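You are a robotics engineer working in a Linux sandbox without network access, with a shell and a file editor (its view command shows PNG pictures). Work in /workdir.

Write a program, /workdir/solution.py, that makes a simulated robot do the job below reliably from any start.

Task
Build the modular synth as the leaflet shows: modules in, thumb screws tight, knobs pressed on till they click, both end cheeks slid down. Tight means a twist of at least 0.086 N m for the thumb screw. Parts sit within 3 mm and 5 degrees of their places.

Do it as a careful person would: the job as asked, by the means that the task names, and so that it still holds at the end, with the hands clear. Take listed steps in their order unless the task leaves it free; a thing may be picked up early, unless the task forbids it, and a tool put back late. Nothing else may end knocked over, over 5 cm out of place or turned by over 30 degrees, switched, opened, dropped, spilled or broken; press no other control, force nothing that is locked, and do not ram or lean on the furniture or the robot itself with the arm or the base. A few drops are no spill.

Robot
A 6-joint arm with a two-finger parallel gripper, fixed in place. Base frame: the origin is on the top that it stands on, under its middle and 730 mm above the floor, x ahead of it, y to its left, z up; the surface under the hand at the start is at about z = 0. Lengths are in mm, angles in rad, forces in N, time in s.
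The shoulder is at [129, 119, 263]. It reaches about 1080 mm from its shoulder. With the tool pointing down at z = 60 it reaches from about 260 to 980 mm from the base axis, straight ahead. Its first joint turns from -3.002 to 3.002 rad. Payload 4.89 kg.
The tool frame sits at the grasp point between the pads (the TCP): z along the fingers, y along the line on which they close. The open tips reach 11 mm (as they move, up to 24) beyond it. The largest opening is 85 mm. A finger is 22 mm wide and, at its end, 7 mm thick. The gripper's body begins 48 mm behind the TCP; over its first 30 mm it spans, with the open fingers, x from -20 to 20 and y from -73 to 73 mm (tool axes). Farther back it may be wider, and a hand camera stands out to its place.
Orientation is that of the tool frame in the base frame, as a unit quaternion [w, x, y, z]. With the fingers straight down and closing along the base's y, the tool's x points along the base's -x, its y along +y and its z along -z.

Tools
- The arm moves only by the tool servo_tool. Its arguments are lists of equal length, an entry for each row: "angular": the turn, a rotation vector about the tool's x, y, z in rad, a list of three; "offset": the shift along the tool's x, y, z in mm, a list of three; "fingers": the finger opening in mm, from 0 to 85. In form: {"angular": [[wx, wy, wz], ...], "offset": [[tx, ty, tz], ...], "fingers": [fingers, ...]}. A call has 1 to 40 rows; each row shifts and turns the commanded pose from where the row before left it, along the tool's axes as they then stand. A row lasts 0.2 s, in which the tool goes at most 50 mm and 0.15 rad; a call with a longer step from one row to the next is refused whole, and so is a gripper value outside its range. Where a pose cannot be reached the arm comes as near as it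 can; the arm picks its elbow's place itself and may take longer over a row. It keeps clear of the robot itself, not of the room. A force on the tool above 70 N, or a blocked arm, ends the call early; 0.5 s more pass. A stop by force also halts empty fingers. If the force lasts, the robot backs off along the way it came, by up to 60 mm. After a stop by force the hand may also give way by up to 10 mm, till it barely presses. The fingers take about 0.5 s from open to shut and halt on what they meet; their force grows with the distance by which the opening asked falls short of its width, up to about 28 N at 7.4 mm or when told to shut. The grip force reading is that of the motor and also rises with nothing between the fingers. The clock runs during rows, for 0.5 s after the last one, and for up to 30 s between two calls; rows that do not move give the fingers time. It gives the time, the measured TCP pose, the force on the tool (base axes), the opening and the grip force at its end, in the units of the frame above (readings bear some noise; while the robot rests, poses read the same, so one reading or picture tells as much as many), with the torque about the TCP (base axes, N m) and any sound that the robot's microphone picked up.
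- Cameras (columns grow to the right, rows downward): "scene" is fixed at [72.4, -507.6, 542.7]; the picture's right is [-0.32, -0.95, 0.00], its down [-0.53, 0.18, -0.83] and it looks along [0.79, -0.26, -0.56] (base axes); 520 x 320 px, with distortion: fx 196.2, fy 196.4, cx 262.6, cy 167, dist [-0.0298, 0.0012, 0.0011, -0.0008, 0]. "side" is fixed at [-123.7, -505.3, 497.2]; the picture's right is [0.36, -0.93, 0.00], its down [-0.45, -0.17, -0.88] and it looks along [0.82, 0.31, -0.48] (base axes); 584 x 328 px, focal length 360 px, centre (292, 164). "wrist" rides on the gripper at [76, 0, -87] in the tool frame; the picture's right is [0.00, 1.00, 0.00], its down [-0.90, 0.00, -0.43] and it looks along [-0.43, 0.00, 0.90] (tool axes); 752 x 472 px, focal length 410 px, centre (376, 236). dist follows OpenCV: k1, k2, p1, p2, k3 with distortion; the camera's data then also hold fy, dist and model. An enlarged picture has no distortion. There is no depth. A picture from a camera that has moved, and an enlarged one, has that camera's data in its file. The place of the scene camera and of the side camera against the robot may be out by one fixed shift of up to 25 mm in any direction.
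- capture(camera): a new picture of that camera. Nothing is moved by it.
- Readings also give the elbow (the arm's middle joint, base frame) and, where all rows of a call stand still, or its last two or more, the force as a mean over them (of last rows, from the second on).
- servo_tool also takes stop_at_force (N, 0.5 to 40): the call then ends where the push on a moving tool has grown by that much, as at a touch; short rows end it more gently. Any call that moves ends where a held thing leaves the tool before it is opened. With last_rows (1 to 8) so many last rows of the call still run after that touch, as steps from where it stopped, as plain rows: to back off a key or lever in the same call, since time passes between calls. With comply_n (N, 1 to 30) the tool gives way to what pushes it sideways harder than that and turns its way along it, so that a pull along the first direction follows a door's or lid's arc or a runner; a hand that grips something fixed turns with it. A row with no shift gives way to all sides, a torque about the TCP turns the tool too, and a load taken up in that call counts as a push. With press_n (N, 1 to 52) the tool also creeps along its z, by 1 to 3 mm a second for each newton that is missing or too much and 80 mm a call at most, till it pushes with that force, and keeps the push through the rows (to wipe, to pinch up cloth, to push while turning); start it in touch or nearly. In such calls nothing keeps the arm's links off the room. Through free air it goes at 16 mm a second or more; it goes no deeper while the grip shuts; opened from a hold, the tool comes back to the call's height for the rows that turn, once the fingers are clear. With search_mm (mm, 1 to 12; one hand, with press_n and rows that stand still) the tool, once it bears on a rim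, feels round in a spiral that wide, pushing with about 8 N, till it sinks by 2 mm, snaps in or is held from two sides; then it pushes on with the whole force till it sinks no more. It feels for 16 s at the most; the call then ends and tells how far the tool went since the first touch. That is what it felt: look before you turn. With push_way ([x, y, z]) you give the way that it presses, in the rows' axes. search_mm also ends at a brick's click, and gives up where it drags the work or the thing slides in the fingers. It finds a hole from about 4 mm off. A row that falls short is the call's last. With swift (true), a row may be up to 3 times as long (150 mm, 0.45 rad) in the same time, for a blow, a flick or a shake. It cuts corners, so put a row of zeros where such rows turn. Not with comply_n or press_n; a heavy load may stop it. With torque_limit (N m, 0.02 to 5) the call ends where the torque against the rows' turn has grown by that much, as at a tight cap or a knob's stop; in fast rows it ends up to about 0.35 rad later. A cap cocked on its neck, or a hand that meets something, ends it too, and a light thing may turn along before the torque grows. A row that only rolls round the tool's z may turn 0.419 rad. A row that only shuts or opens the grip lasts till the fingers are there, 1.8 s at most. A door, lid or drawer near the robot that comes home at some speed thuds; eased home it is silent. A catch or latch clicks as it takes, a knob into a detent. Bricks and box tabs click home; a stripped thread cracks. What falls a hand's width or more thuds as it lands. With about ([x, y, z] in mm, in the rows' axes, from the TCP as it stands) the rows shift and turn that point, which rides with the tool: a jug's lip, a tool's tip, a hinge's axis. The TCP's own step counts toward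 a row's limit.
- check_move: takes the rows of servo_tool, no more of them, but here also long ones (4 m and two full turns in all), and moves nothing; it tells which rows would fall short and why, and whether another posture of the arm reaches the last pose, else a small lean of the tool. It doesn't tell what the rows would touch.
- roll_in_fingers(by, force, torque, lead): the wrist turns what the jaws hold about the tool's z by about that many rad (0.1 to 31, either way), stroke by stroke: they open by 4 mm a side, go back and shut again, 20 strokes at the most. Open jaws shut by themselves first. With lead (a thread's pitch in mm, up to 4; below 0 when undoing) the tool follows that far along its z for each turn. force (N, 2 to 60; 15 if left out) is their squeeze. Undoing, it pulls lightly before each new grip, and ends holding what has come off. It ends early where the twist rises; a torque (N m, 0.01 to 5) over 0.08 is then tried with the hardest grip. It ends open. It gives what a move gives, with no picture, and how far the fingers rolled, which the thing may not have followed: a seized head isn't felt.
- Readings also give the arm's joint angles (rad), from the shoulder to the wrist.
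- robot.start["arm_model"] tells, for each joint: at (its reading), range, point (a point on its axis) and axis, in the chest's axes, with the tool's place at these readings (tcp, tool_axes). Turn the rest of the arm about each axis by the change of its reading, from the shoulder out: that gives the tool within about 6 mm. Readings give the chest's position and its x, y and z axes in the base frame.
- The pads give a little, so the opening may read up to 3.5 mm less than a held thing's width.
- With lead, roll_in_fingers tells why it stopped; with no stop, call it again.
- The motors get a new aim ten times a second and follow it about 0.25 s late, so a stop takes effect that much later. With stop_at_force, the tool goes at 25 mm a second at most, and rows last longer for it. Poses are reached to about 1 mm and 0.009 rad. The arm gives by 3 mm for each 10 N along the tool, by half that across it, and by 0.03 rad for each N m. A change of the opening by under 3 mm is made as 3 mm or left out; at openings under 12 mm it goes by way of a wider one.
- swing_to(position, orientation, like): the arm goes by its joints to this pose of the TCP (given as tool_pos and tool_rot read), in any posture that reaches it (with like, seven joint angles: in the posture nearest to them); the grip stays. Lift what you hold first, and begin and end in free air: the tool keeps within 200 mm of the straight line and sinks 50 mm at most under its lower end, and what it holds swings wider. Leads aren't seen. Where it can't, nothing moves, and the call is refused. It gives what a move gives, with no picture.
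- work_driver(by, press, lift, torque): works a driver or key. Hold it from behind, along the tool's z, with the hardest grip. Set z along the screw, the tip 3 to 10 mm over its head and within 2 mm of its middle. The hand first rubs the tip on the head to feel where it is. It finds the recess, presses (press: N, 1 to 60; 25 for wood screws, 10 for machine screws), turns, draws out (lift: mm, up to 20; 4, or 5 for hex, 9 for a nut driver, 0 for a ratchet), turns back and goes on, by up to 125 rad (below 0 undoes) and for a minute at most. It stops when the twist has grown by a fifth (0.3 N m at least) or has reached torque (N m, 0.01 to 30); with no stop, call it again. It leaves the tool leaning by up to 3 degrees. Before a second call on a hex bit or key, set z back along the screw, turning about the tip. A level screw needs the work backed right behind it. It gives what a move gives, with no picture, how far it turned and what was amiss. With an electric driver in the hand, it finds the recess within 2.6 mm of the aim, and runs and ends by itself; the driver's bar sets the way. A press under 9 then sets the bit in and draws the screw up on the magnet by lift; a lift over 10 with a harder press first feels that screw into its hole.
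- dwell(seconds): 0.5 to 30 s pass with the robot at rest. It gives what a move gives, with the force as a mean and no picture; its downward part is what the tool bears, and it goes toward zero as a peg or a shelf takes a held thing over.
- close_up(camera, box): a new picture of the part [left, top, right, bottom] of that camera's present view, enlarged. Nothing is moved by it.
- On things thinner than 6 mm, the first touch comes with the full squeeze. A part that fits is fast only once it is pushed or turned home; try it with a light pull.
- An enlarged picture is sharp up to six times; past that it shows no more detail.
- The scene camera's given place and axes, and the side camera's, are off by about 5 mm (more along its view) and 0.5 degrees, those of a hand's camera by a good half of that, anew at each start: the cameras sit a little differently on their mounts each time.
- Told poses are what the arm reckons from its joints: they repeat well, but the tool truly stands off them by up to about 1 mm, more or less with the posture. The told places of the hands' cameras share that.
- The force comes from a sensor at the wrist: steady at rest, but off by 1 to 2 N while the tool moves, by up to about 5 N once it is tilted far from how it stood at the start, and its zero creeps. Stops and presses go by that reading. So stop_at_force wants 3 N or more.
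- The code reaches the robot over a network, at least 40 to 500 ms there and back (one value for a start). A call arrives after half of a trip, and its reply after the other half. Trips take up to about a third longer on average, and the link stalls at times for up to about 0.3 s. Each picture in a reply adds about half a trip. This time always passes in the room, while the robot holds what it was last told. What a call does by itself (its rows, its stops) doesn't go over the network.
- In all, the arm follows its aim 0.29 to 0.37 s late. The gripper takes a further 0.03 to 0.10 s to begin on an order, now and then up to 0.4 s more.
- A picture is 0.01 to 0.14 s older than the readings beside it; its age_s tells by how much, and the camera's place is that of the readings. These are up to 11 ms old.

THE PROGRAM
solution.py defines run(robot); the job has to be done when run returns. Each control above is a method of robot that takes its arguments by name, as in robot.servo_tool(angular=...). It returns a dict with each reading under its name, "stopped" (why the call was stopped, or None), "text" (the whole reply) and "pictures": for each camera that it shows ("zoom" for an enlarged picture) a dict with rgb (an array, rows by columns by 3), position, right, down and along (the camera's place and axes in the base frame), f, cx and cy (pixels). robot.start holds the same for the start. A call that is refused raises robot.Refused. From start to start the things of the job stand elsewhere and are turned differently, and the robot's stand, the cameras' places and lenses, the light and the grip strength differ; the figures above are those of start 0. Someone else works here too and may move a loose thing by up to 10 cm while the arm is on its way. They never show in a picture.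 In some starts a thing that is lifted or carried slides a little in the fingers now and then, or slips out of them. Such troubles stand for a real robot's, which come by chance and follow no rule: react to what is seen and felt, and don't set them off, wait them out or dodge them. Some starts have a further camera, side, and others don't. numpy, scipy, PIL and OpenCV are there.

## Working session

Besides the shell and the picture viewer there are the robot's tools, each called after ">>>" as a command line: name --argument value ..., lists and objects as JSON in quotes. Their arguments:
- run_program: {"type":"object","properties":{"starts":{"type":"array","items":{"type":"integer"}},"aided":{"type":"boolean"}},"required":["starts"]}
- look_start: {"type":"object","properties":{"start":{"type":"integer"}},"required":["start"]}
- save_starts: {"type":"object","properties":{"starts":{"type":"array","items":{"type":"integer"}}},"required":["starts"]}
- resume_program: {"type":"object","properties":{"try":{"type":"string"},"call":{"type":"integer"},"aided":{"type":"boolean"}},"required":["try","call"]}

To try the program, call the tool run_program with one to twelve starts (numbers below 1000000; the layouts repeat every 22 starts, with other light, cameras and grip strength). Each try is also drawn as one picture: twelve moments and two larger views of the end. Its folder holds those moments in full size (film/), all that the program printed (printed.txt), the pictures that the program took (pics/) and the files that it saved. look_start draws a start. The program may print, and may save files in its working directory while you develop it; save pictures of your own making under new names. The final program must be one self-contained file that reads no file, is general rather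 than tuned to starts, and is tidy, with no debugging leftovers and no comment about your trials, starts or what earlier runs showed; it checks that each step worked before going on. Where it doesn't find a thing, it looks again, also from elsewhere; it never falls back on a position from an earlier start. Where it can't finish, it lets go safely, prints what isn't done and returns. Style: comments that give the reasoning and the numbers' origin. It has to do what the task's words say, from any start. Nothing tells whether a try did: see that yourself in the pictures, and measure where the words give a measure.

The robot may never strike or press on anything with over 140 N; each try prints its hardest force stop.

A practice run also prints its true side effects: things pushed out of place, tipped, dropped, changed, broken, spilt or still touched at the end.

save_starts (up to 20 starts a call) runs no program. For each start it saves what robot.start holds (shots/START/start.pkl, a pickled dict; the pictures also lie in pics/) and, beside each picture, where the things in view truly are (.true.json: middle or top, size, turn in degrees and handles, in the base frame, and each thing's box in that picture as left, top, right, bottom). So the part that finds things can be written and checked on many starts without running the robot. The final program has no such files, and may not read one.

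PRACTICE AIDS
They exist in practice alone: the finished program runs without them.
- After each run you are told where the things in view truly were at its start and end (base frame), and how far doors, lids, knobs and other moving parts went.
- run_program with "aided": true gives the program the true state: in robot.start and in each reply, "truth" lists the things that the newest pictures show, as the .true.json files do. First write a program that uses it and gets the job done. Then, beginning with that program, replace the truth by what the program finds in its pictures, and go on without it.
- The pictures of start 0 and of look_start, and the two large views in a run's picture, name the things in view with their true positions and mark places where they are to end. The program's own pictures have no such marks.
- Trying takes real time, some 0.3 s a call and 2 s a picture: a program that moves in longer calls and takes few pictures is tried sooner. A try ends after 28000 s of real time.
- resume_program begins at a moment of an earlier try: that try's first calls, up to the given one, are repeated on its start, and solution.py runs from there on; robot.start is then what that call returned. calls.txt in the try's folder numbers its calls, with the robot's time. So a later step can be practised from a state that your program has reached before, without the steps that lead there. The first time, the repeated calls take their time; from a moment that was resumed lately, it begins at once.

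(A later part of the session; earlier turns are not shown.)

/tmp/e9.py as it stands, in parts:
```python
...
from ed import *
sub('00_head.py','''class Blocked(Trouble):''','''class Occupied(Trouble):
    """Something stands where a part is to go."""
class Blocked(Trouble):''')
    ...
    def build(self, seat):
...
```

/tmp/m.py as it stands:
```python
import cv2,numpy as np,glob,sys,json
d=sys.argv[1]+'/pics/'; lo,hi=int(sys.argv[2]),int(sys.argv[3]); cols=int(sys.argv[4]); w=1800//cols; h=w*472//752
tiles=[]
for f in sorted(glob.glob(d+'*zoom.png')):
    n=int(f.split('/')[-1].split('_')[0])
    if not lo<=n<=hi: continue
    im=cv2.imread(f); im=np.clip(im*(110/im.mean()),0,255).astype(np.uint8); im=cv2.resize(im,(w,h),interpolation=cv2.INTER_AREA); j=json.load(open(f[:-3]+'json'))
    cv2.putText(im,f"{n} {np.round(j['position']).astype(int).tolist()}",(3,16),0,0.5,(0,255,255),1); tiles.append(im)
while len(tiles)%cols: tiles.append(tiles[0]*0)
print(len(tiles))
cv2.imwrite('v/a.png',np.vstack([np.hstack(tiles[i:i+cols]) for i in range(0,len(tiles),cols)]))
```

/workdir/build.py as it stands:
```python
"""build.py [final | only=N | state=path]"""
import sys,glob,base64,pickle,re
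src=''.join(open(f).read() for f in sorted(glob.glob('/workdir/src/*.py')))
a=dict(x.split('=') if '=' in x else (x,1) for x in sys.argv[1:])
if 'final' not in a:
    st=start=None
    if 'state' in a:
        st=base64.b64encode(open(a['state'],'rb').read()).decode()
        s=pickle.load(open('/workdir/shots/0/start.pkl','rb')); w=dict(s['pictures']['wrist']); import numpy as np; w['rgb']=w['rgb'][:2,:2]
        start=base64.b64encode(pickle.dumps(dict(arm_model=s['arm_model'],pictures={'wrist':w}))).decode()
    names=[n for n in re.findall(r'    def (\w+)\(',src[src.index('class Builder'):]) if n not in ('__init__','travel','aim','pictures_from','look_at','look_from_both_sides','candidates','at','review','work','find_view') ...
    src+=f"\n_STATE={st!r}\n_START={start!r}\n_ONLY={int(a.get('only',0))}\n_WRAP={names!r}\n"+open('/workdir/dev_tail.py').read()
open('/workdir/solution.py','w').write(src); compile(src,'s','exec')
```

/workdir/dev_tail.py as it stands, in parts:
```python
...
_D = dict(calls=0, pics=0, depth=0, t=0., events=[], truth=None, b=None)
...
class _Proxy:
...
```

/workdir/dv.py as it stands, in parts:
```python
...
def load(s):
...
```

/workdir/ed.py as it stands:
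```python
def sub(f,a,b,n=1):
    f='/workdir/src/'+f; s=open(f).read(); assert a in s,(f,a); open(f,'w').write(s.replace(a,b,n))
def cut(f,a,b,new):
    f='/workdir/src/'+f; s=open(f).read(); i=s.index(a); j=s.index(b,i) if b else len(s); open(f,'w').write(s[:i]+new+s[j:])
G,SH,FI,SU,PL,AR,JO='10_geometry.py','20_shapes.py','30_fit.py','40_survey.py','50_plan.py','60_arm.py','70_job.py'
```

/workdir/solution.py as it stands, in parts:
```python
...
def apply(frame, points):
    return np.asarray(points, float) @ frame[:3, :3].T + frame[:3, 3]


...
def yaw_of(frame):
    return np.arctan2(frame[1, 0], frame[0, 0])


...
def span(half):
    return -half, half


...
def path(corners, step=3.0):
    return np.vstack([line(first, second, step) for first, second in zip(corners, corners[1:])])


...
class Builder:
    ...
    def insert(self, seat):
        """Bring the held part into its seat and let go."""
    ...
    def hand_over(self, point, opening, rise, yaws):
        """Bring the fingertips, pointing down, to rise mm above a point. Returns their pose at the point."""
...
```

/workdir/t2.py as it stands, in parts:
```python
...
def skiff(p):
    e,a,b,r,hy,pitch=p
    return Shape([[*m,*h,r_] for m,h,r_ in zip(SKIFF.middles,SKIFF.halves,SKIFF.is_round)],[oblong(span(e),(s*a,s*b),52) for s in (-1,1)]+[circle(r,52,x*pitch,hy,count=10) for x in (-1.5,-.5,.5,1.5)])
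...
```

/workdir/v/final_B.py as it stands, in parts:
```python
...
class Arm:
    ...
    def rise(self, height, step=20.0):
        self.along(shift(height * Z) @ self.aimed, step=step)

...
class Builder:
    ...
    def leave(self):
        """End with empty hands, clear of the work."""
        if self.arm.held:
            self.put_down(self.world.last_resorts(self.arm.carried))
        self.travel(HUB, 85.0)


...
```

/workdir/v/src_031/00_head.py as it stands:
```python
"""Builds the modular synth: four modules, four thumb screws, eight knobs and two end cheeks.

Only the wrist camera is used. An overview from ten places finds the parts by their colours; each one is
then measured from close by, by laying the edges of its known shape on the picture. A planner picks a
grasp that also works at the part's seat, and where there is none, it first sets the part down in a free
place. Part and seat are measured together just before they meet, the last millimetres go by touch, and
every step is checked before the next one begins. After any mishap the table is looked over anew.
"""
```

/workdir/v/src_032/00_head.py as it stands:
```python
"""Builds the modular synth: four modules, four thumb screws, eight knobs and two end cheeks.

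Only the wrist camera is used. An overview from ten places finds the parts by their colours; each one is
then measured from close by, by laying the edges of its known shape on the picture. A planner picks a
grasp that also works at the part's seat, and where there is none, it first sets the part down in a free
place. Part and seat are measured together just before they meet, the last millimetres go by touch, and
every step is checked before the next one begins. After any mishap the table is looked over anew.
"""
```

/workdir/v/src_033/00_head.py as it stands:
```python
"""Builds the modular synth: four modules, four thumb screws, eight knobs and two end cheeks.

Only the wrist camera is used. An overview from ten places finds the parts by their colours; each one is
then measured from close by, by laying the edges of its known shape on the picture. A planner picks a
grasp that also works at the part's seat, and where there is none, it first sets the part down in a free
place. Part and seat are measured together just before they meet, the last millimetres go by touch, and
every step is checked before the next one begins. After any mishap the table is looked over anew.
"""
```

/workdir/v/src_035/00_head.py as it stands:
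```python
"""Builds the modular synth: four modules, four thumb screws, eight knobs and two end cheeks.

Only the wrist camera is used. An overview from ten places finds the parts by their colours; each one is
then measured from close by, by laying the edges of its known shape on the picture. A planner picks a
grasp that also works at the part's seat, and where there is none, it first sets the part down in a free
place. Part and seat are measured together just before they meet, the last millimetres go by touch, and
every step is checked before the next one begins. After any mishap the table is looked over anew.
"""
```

```bash
cd /workdir && sed -i "s/sub('00_head.py'/sub(G/" /tmp/e9.py && ./py /tmp/e9.py && ./py build.py final && diff v/final_B.py solution.py; ./py lint.py | tail -4; cp solution.py v/final_C.py
cat > /tmp/mk308.py <<'E'
import pickle,base64,subprocess,sys
subprocess.run(['/workdir/py','/workdir/build.py'])
s=pickle.load(open('/workdir/shots/308/start.pkl','rb')); w=dict(s['pictures']['wrist'])
import numpy as np
w['rgb']=np.zeros_like(w['rgb'])
import zlib
st={k:v for k,v in s.items() if k not in('pictures','truth')}; st['pictures']={'wrist':w}
b=base64.b64encode(zlib.compress(pickle.dumps(st))).decode()
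open('/workdir/solution.py','a').write(f'''
def run(robot):
    px=_Proxy(robot); now=robot.start; px.start=pickle.loads(zlib.decompress(base64.b64decode({b!r})))
    b=Builder(px); b.arm.reading=now; b.arm.aimed=b.arm.tool; b.arm.opening=85.0
    b.world.filled+=b.seats[:5]; b.finished+=b.seats[:5]
    # skiff placeholder is found anew
    try:
        b.arm.rise(60,20)
        filled=list(b.world.filled)
        for seat in b.seats[5:8]: b.build(seat)
        b.leave()
    except Exception: print(traceback.format_exc()[-1200:])
    print(_D['calls'],_D['t'])
''')
E
./py /tmp/mk308.py; tail -c 700 solution.py; sed -n 1,12p runs/035_start308/calls.txt
```

```text
33a34,37
> class Occupied(Trouble):
>     """Something stands where a part is to go."""
> 
> 
1956c1960,1961
<             raise Trouble(f"the screw's tip met something {above:.0f} mm above the panel")
---
>             # Only the head of another screw can hold the hand up 12 mm high at this place.
>             raise (Occupied if above > 12 else Trouble)(f"the screw was stopped {above:.0f} mm above the panel")
2107a2113,2127
>     def clear(self, seat):
>         """Feel for a screw that was left standing beside its hole, and carry it off to the table."""
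>         arm, world = self.arm, self.world
>         # With its tip on the rail it stands 8 mm high. The fingers close along the rail, just above
>         # where the head of a tight screw would end, so that they cannot pull on the skiff.
>         stray = Thing(seat.name, SCREW, shift(8 * Z) @ world.seated(seat).frame)
>         tool = self.hand_over(apply(stray.frame, 17 * Z), 30.0, 45, yaw_of(world.skiff.frame) + np.pi / 2 * np.r_[-1, 1])
>         if not arm.along(shift(20 * Z) @ tool, tool, step=4, touch=TOUCH):
>             arm.set_fingers(0.0)
>             if arm.width > 7:
>                 arm.held, arm.held_width = stray.at(inverse(arm.tool) @ stray.frame), arm.width
>         arm.rise(60, 12)
>         if arm.held:
>             self.put_down(world.last_resorts(arm.carried))
> 
2117a2138,2139
>                 if isinstance(trouble, Occupied):
>                     self.clear(seat)
unused in strike {'mask'}
unused in __init__ {'mask'}
never used run
121 2186
AAAAAAAAAAAAAAAAAAAAAAAAAAAAAAAAAAAAAAAAAAAAAAAAAAAAAAAAAAAAAAAAAAAAAAAAAAAAAAAAAAAAAAAAAAAAAAAAAAAAAAAAAAAAAAAAAAAAAAAAAAAAAAAAAAAAAAAAAAAAAAAAAAAAAAAAAAAAAAAAAAAAAAAAAAAAAAAAAAAAAAAAAAAAAAAAAAAAAAAAAAAAAAAAAAAAAAAAAAAAAAAAAAAAAAAAAAAAAAAAAAAAAAAAAAAAAAAAAAAAAAAAAD4/53uyApxGA9NT03n/gM0kwqR')))
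    b=Builder(px); b.arm.reading=now; b.arm.aimed=b.arm.tool; b.arm.opening=85.0
    b.world.filled+=b.seats[:5]; b.finished+=b.seats[:5]
    # skiff placeholder is found anew
    try:
        b.arm.rise(60,20)
        filled=list(b.world.filled)
        for seat in b.seats[5:8]: b.build(seat)
        b.leave()
    except Exception: print(traceback.format_exc()[-1200:])
    print(_D['calls'],_D['t'])
1 1.4 s servo_tool
2 4.2 s servo_tool
3 4.3 s capture
4 6.4 s servo_tool
5 6.5 s capture
6 8.6 s servo_tool
7 8.8 s capture
8 10.8 s servo_tool
9 11.0 s capture
10 14.1 s servo_tool
11 14.2 s capture
12 17.3 s servo_tool
```

```bash
cd /workdir && cat > /tmp/e10.py <<'E'
import sys; sys.path.insert(0,'/workdir')
from ed import *
sub(JO,'''        tool = self.hand_over(apply(stray.frame, 17 * Z), 30.0, 45, yaw_of(world.skiff.frame) + np.pi / 2 * np.r_[-1, 1])
''','''        tool = self.hand_over(apply(stray.frame, 17 * Z), 30.0, 45, yaw_of(world.skiff.frame) + np.array(span(np.pi / 2)))
''') if 0 else None
sub(JO,'''        tool = self.hand_over(apply(stray.frame, 17 * Z), 30.0, 45, yaw_of(world.skiff.frame) + np.pi / 2 * np.r_[-1, 1])
''','''        yaws = [yaw_of(world.skiff.frame) + quarter for quarter in span(np.pi / 2)]
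        tool = self.hand_over(apply(stray.frame, 17 * Z), 30.0, 45, yaws)
''')
E
./py /tmp/e10.py && ./py build.py final && ./py lint.py | tail -1 && cp solution.py v/final_C.py && grep -n "def span" -A2 solution.py
sed -i 's|    # skiff placeholder is found anew|    b.world.skiff=Thing("skiff",SKIFF,flat(560,-220,0))|' /tmp/mk308.py && ./py /tmp/mk308.py && tail -12 solution.py | cut -c1-150
```

```text
120 2187
178:def span(half):
179-    return -half, half
180-
def run(robot):
    px=_Proxy(robot); now=robot.start; px.start=pickle.loads(zlib.decompress(base64.b64decode('eJzt1W1oXWcdAPCkbdIsTh0K4soYUYZU1t4lfU074d4tstutNq4tbmI
    b=Builder(px); b.arm.reading=now; b.arm.aimed=b.arm.tool; b.arm.opening=85.0
    b.world.filled+=b.seats[:5]; b.finished+=b.seats[:5]
    b.world.skiff=Thing("skiff",SKIFF,flat(560,-220,0))
    try:
        b.arm.rise(60,20)
        filled=list(b.world.filled)
        for seat in b.seats[5:8]: b.build(seat)
        b.leave()
    except Exception: print(traceback.format_exc()[-1200:])
    print(_D['calls'],_D['t'])
```

>>> resume_program --try "035_start308" --call 207

```text
start 308: the program ran to its end; ended at 1664 s after 265 calls; force stops 0; side effects: none; picture: runs/037_start308/film.png
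truly, at the start (base frame, mm): synth skiff middle [651.0, -166.0, 30.0], turned 157.0 degrees; oscillator module middle [449.0, -241.0, 24.0], turned 171.0 degrees; filter module middle [975.0, -212.0, 24.0], turned 107.0 degrees; envelope module middle [345.0, -206.0, 24.0], turned 7.0 degrees; amplifier module middle [843.0, -278.0, 24.0], turned -175.0 degrees; wooden end cheek middle [853.0, -409.0, 28.0], turned -99.0 degrees; wooden end cheek middle [436.0, -386.0, 28.0], turned -91.0 degrees; thumb screw middle [872.0, -26.0, 8.0], turned -110.0 degrees; thumb screw middle [688.0, -321.0, 8.0], turned 61.0 degrees; thumb screw middle [336.0, -329.0, 8.0], turned -150.0 degrees; thumb screw middle [482.0, -422.0, 8.0], turned -5.0 degrees; red knob middle [484.0, -341.0, 9.0], turned 9.0 degrees; yellow knob middle [819.0, -22.0, 9.0], turned 63.0 degrees; yellow knob middle [428.0, -47.0, 9.0], turned 39.0 degrees; blue knob middle [289.0, -411.0, 9.0], turned -99.0 degrees; white knob middle [977.0, -379.0, 9.0], turned -115.0 degrees
truly, at the end (base frame, mm): synth skiff middle [650.0, -167.0, 30.0], turned 156.0 degrees; oscillator module middle [720.0, -198.0, 50.0], turned 156.0 degrees; filter module middle [673.0, -178.0, 50.0], turned 156.0 degrees; envelope module middle [626.0, -157.0, 50.0], turned 157.0 degrees; amplifier module middle [580.0, -137.0, 50.0], turned 156.0 degrees; wooden end cheek middle [853.0, -409.0, 28.0], turned -99.0 degrees; wooden end cheek middle [436.0, -386.0, 28.0], turned -91.0 degrees; thumb screw middle [696.0, -252.0, 56.0], turned -133.0 degrees; thumb screw middle [555.0, -190.0, 56.0], turned -110.0 degrees; thumb screw middle [649.0, -232.0, 56.0], turned -87.0 degrees; thumb screw middle [602.0, -211.0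, 56.0], turned -113.0 degrees; red knob middle [943.0, -291.0, 9.0], turned -23.0 degrees; red knob middle [484.0, -341.0, 9.0], turned 9.0 degrees; yellow knob middle [819.0, -22.0, 9.0], turned 63.0 degrees; yellow knob middle [428.0, -47.0, 9.0], turned 39.0 degrees; blue knob middle [925.0, -473.0, 9.0], turned -71.0 degrees
thumb screw of the filter: the screw was stopped 16 mm above the panel
265 1663.9
```

```bash
cd /workdir && cp v/final_C.py solution.py && awk '/ clear /{f=1} f{print; n++} n>45{exit}' runs/037_start308/log.txt | cut -c1-190; ./py /tmp/m.py runs/037_start308 0 190 5
```

```text
  80 p31     833   clear thumb screw of the filter
  80 p31     833    hand_over . 30.00 45 .
  81 p31     836     ~servo n11 f -> [651.7, -227.9, 137.0] w30.4 F[-0.3, 0.1, -0.2] 
  82 p31     840    ~servo n13 f4.0 -> [650.6, -227.8, 92.4] w30.4 F[-0.3, -0.4, -0.1] 
  83 p31     842    ~servo n3 f -> [650.6, -227.8, 92.3] w0.0 F[0.2, 0.0, -0.1] 
  84 p31     843    ~servo n6 f -> [650.7, -227.8, 152.0] w0.0 F[0.5, 0.3, -0.7] 
  84 p31     843   fetch thumb screw of the filter
  84 p31     843    inspect <screw [ 402.  -155.     7.9] yaw -111.8 z[-0.37, -0.93, 0.0]>
  85 p31     846     ~servo n9 f -> [385.5, -75.6, 136.8] w85.3 F[1.3, 0.0, 0.9] 
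  86 p32     846     best_of 0.33 screw
  86 p32     846     best_of 0.37 screw
  86 p32     846     best_of 0.19 screw
  86 p32     846     best_of 0.09 yellow knob
  86 p32     846     best_of 0.20 yellow knob
  86 p32     846     best_of 0.12 yellow knob
  86 p32     846     best_of 0.45 screw
  86 p32     846     best_of 0.36 screw
  86 p32     846     best_of 0.20 screw
  86 p32     846     best_of 0.11 yellow knob
  86 p32     846     best_of 0.20 yellow knob
  86 p32     846     best_of 0.12 yellow knob
  86 p32     846     support 0.79 in inspect
  86 p32     846     -> True <screw [ 402.7 -153.5    7.9] yaw -111.4 z[-0.36, -0.93, 0.0]> 
  86 p32     846    take <screw [ 402.7 -153.5    7.9] yaw -111.4 z[-0.36, -0.93, 0.0]> grasp(tilt 54 w16 o32 askew False)
  87 p32     852     ~servo n20 f -> [381.6, -207.7, 99.8] w31.6 F[-0.1, -1.6, -1.8] 
  88 p33     852     merit 0.62 in take
  89 p33     857     ~servo n19 f4.0 -> [396.7, -170.9, 23.6] w31.6 F[0.4, -1.8, -2.8] 
  90 p33     859     ~servo n3 f -> [396.7, -170.9, 23.5] w15.7 F[-0.1, -1.6, -2.7] 
  91 p33     861     ~servo n9 f -> [396.4, -170.6, 106.8] w15.7 F[-0.1, -2.0, -2.8] 
  91 p33     861   insert thumb screw of the filter
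  92 p33     868    ~servo n25 f -> [643.8, -242.7, 125.6] w15.7 F[-0.8, -1.4, -2.2] 
  92 p33     868    measure_skiff thumb screw of the filter
  93 p34     868     measure_held .
  93 p34     868      fit_held 0.84 moved 1.3 0.3deg
  93 p34     868      held [ 4.6  0.  34.2] [-0.592, 0.001, -0.806] <screw [ 650.4 -227.7  107.1] yaw 66.2> 
  93 p34     868     refit thumb screw of the filter .
  93 p34     868      support 0.65 in refit
  93 p34     868      skiff <skiff [ 650.8 -165.    25.8] yaw 156.5> seat <screw [ 650.9 -228.4   55.9] yaw 156.3>
  93 p34     868    thread thumb screw of the filter .
  94 p34     871     ~servo n5 f8.0 -> [637.8, -239.9, 89.2] w15.7 F[-0.5, -0.9, -2.1] 
  95 p34     872     ~servo n9 f4.0 -> [637.9, -240.1, 85.8] w15.7 F[0.1, -1.6, -0.9] stopped in row 5: the force on the tool changed by as much as was aske
  95 p34     872     measure_hole thumb screw of the filter
  96 p35     872      measure_held .
  96 p35     872       fit_held 0.85 moved 0.8 0.0deg
  96 p35     872       held [ 5.2  0.  33.6] [-0.591, -0.0, -0.806] <screw [ 644.2 -225.8   67.4] yaw 66.3> 
  96 p35     872      hole [-1.6 -4.5  1.5]
0Traceback (most recent call last):
  File "/tmp/m.py", line 11, in <module>
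    cv2.imwrite('v/a.png',np.vstack([np.hstack(tiles[i:i+cols]) for i in range(0,len(tiles),cols)]))
                          ~~~~~~~~~^^^^^^^^^^^^^^^^^^^^^^^^^^^^^^^^^^^^^^^^^^^^^^^^^^^^^^^^^^^^^^^^
    return _nx.concatenate(arrs, 0, dtype=dtype, casting=casting)
           ~~~~~~~~~~~~~~~^^^^^^^^^^^^^^^^^^^^^^^^^^^^^^^^^^^^^^^
ValueError: need at least one array to concatenate
```

View /workdir/v/a.png

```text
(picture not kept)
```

```bash
cd /workdir && ls runs/037_start308/pics | grep png | head -60 | tr '\n' ' '; grep -n "loose\|!!!\|insert\|unburden\|clear" runs/037_start308/log.txt | cut -c1-330 | head -20
```

```text
247_wrist.png 249_wrist.png 252_wrist.png 254_wrist.png 256_wrist.png 258_wrist.png 260_wrist.png 262_wrist.png 264_wrist.png 266_wrist.png 268_zoom.png 270_zoom.png 273_zoom.png 275_zoom.png 277_zoom.png 280_zoom.png 282_zoom.png 291_zoom.png 293_zoom.png 299_zoom.png 302_zoom.png 305_wrist.png 307_wrist.png 309_wrist.png 311_wrist.png 313_wrist.png 315_wrist.png 317_wrist.png 319_wrist.png 322_wrist.png 324_wrist.png 335_zoom.png 337_zoom.png 342_zoom.png 345_zoom.png 351_zoom.png 358_zoom.png 364_zoom.png 370_zoom.png 376_zoom.png 382_zoom.png 388_zoom.png 395_zoom.png 401_zoom.png 403_zoom.png 412_zoom.png 414_zoom.png 416_zoom.png 426_zoom.png 428_zoom.png 433_zoom.png 436_zoom.png 442_zoom.png 444_zoom.png 453_zoom.png 455_zoom.png 457_zoom.png 466_zoom.png 468_zoom.png 478_zoom.png 23:  32 p15     683    loose cheek[436, -385] cheek[853, -409] white knob[977, -378] red knob[484, -340] red knob[943, -291] yellow knob[428, -46] yellow knob[819, -21] screw[336, -328] blue knob[289, -410] screw[482, -422] white knob[407, -488] blue knob[925, -472] red knob[53, -251]s1 red knob[51, -311]s1 white knob[230, -281]
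76:  50 p19     760   insert thumb screw of the filter
92:  55 p21     770      !!! Occupied the screw was stopped 16 mm above the panel
108:  76 p31     801    loose cheek[436, -385] cheek[853, -409] red knob[943, -291] white knob[977, -378] red knob[484, -340] yellow knob[819, -21] yellow knob[427, -46] blue knob[289, -410] blue knob[925, -472] screw[482, -421] white knob[407, -488] screw[669, -268]s1 white knob[123, -287] red knob[46, -311]s1 red knob[52, -258
109:  76 p31     801   unburden thumb screw of the filter
116:  80 p31     833   clear thumb screw of the filter
145:  91 p33     861   insert thumb screw of the filter
344: 177 p50    1171   insert thumb screw of the envelope
476: 226 p61    1445   insert thumb screw of the amplifier
```

```bash
cd /workdir && ./py /tmp/m.py runs/037_start308 290 416 5; sed -n 76,95p runs/037_start308/log.txt | cut -c1-200; grep -n "hole \[\|-> True height\|-> False height" runs/037_start308/log.txt | cut -c1-100
```

```text
25
  50 p19     760   insert thumb screw of the filter
  51 p19     766    ~servo n25 f -> [645.2, -244.9, 125.9] w15.7 F[0.0, -1.1, -2.2] 
  51 p19     766    measure_skiff thumb screw of the filter
  52 p20     766     measure_held .
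  52 p20     766      fit_held 0.83 moved 1.1 0.4deg
  52 p20     766      held [ 4.9  0.1 34.1] [-0.593, 0.004, -0.806] <screw [ 651.5 -230.1  107.3] yaw 66.4> 
  52 p20     766     refit thumb screw of the filter .
  52 p20     766      support 0.63 in refit
  52 p20     766      skiff <skiff [ 650.8 -165.3   25.8] yaw 156.5> seat <screw [ 650.8 -228.5   55.9] yaw 156.2>
  52 p20     766    thread thumb screw of the filter .
  53 p20     768     ~servo n5 f8.0 -> [640.8, -243.0, 100.6] w15.7 F[0.4, -1.3, -0.2] stopped in row 5: the force on the tool changed by as much as was aske
  54 p20     770     ~servo n17 f4.0 -> [641.2, -243.6, 100.1] w15.7 F[0.9, -1.5, -0.3] stopped in row 4: the force on the tool changed by as much as was aske
  54 p20     770     measure_hole thumb screw of the filter
  55 p21     770      measure_held .
  55 p21     770       fit_held 0.84 moved 0.5 0.1deg
  55 p21     770       held [ 4.6  0.1 33.8] [-0.594, 0.002, -0.805] <screw [ 647.6 -228.7   82. ] yaw 66.4> 
  55 p21     770      !!! Occupied the screw was stopped 16 mm above the panel
  55 p21     770   withdraw
  56 p21     774    ~servo n15 f12.0 -> [640.7, -242.9, 169.4] w15.7 F[0.6, -0.7, -2.2] 
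  56 p21     774   survey
161:  96 p35     872      hole [-1.6 -4.5  1.5]
165:  99 p35     878     -> False height 16.5
173: 102 p36     881      hole [-1.4 -4.1  1.4]
177: 105 p36     886     -> False height 16.1
185: 108 p37     889      hole [-1.6 -4.5  1.4]
189: 111 p37     894     -> False height 15.7
197: 114 p38     898      hole [-1.7 -4.9  1.6]
201: 117 p38     903     -> False height 15.8
209: 120 p39     906      hole [-1.8 -5.   1.6]
213: 123 p39     911     -> False height 15.8
221: 126 p40     914      hole [-1.4 -4.6  1.7]
225: 129 p40     920     -> False height 17.0
233: 132 p41     923      hole [-1.2 -2.4  0.3]
237: 135 p41     928     -> False height 14.8
245: 138 p42     931      hole [-1.2 -2.4  0.3]
249: 141 p42     937     -> False height 15.8
257: 144 p43     940      hole [-1.  -2.5  0.3]
260: 146 p43     944     -> True height 5.9
360: 182 p52    1182      hole [-0.6 -0.9  0.5]
363: 184 p52    1186     -> True height 4.7
492: 231 p63    1456      hole [-0.1 -0.9  0.4]
496: 234 p63    1462     -> False height 16.1
504: 237 p64    1465      hole [-0.2 -1.   0.4]
508: 240 p64    1471     -> False height 15.2
516: 243 p65    1474      hole [-0.7 -1.6  0.7]
520: 246 p65    1479     -> False height 15.7
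528: 249 p66    1482      hole [-0.6 -1.9  0.9]
531: 251 p66    1487     -> True height 5.1
```

View /workdir/v/a.png

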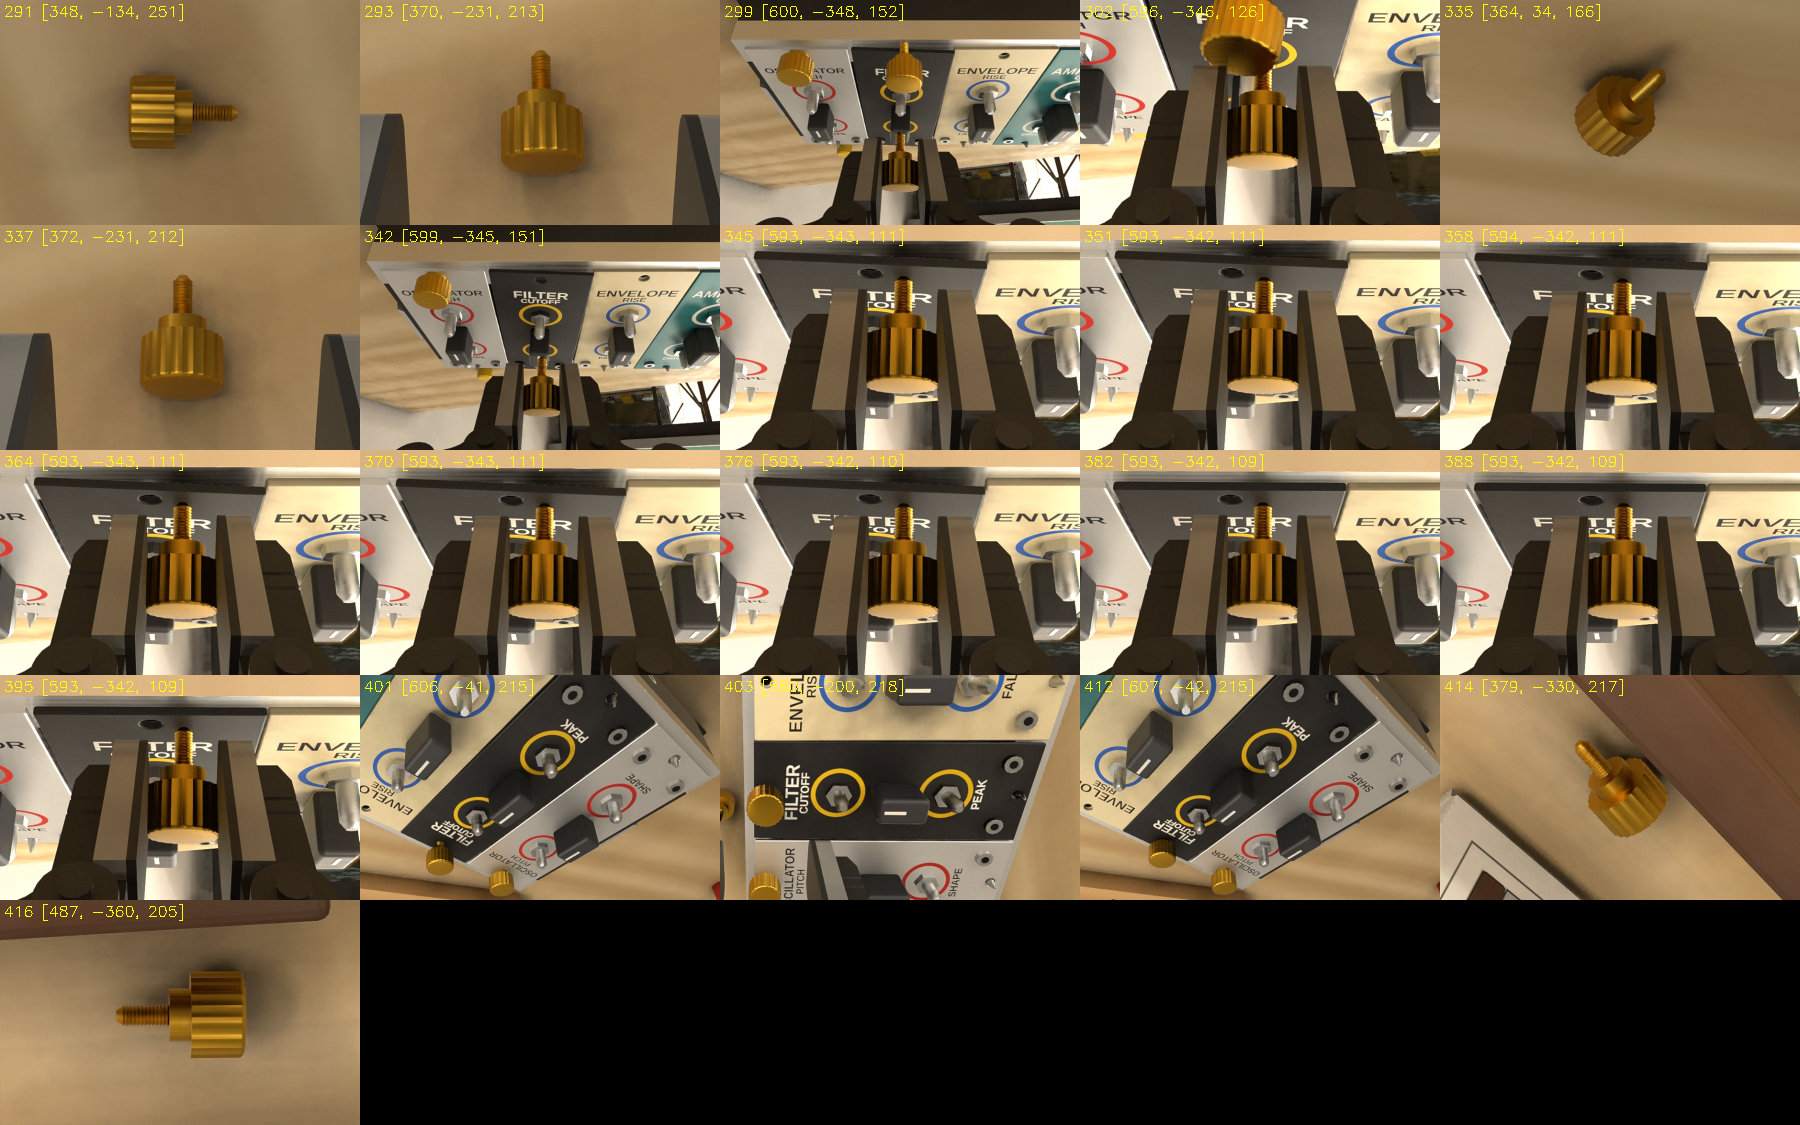

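```bash
cd /workdir && sed -i 's|        for seat in b.seats\[5:8\]: b.build(seat)|        b.survey(); b.clear(b.seats[5]); b.look_at(b.world.loose[0]); b.look_at(b.world.seated(b.seats[5]))|; /^        b.leave()/d' /tmp/mk308.py && ./py /tmp/mk308.py && tail -7 solution.py | cut -c1-150
```

```text
    b.world.skiff=Thing("skiff",SKIFF,flat(560,-220,0))
    try:
        b.arm.rise(60,20)
        filled=list(b.world.filled)
        b.survey(); b.clear(b.seats[5]); b.look_at(b.world.loose[0]); b.look_at(b.world.seated(b.seats[5]))
    except Exception: print(traceback.format_exc()[-1200:])
    print(_D['calls'],_D['t'])
```

>>> resume_program --try "035_start308" --call 207

```text
start 308: the program ran to its end; ended at 740 s after 44 calls; force stops 0; side effects: none; picture: runs/038_start308/film.png
truly, at the start (base frame, mm): synth skiff middle [651.0, -166.0, 30.0], turned 157.0 degrees; oscillator module middle [449.0, -241.0, 24.0], turned 171.0 degrees; filter module middle [975.0, -212.0, 24.0], turned 107.0 degrees; envelope module middle [345.0, -206.0, 24.0], turned 7.0 degrees; amplifier module middle [843.0, -278.0, 24.0], turned -175.0 degrees; wooden end cheek middle [853.0, -409.0, 28.0], turned -99.0 degrees; wooden end cheek middle [436.0, -386.0, 28.0], turned -91.0 degrees; thumb screw middle [872.0, -26.0, 8.0], turned -110.0 degrees; thumb screw middle [688.0, -321.0, 8.0], turned 61.0 degrees; thumb screw middle [336.0, -329.0, 8.0], turned -150.0 degrees; thumb screw middle [482.0, -422.0, 8.0], turned -5.0 degrees; red knob middle [484.0, -341.0, 9.0], turned 9.0 degrees; yellow knob middle [819.0, -22.0, 9.0], turned 63.0 degrees; yellow knob middle [428.0, -47.0, 9.0], turned 39.0 degrees; blue knob middle [289.0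, -411.0, 9.0], turned -99.0 degrees; white knob middle [977.0, -379.0, 9.0], turned -115.0 degrees
truly, at the end (base frame, mm): synth skiff middle [651.0, -167.0, 30.0], turned 157.0 degrees; oscillator module middle [722.0, -197.0, 50.0], turned 157.0 degrees; filter module middle [674.0, -177.0, 51.0], turned 156.0 degrees; envelope module middle [627.0, -157.0, 50.0], turned 157.0 degrees; amplifier module middle [581.0, -136.0, 50.0], turned 157.0 degrees; wooden end cheek middle [853.0, -409.0, 28.0], turned -99.0 degrees; wooden end cheek middle [436.0, -386.0, 28.0], turned -91.0 degrees; thumb screw middle [698.0, -252.0, 56.0], turned -132.0 degrees; thumb screw middle [437.0, -179.0, 12.0], turned -121.0 degrees; thumb screw middle [336.0, -329.0, 8.0], turned -150.0 degrees; thumb screw middle [482.0, -422.0, 8.0], turned -5.0 degrees; red knob middle [943.0, -291.0, 9.0], turned -23.0 degrees; red knob middle [484.0, -341.0, 9.0], turned 9.0 degrees; yellow knob middle [819.0, -22.0, 9.0], turned 63.0 degrees; yellow knob middle [428.0, -47.0, 9.0], turned 39.0 degrees; blue knob middle [925.0, -473.0, 9.0], turned -71.0 degrees
44 740.0
```

```bash
cd /workdir && cp v/final_C.py solution.py && d=$(ls -d runs/03[89]_start308 | tail -1) && awk '/ clear /{f=1} f{print; n++} n>25{exit}' $d/log.txt | cut -c1-190; ./py /tmp/m.py $d 276 400 3
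```

```text
  32 p15     682  clear thumb screw of the filter
  32 p15     682   hand_over . 30.00 45 .
  33 p15     716    ~servo n31 f -> [650.2, -230.4, 136.9] w29.6 F[-0.2, 0.0, -0.4] 
  34 p15     719   ~servo n13 f4.0 -> [650.9, -230.6, 92.3] w29.6 F[0.0, 0.2, 0.2] 
  35 p15     721   ~servo n3 f -> [650.9, -230.6, 92.4] w15.7 F[-0.4, 0.0, 0.9] 
  36 p15     723   ~servo n6 f -> [650.5, -230.5, 152.3] w15.7 F[0.7, 0.3, -1.1] 
  36 p15     723   put_down .
  37 p15     726    ~servo n11 f -> [399.5, -161.0, 70.6] w15.7 F[0.3, 0.1, -0.1] 
  38 p15     730    ~servo n18 f4.0 -> [399.8, -161.3, 40.9] w15.7 F[0.0, 0.1, -0.2] stopped in row 18: the force on the tool changed by as much as was ask
  38 p15     730    let_go
  39 p15     732     ~servo n3 f -> [399.8, -161.3, 40.9] w24.4 F[0.2, 0.4, -0.1] 
  40 p15     734     ~servo n7 f -> [399.6, -161.0, 110.8] w24.4 F[-0.2, 0.2, -0.6] 
  41 p15     737  ~servo n13 f -> [413.0, -165.0, 164.1] w85.3 F[-0.6, -0.2, -0.5] 
  43 p16     740  ~servo n8 f -> [663.2, -234.7, 209.1] w85.3 F[-0.3, 0.6, -0.4] 
3
```

```bash
cd /workdir && ./py build.py final && cmp solution.py v/final_C.py && cp -r src v/src_039 && grep -c "DEV HARNESS\|pickle" solution.py; tail -12 solution.py; ls runs | grep -c "start4[01][0-9]$"
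```

```text
0
        self.travel(HUB, 85.0)


def run(robot):
    builder = Builder(robot)
    for stage in (builder.work, builder.leave):
        try:
            stage()
        except Trouble as trouble:
            print(trouble)
    left = [seat.label for seat in builder.seats if seat not in builder.finished]
    print("Not done: " + ", ".join(left) if left else "The synth is built.")
0
```

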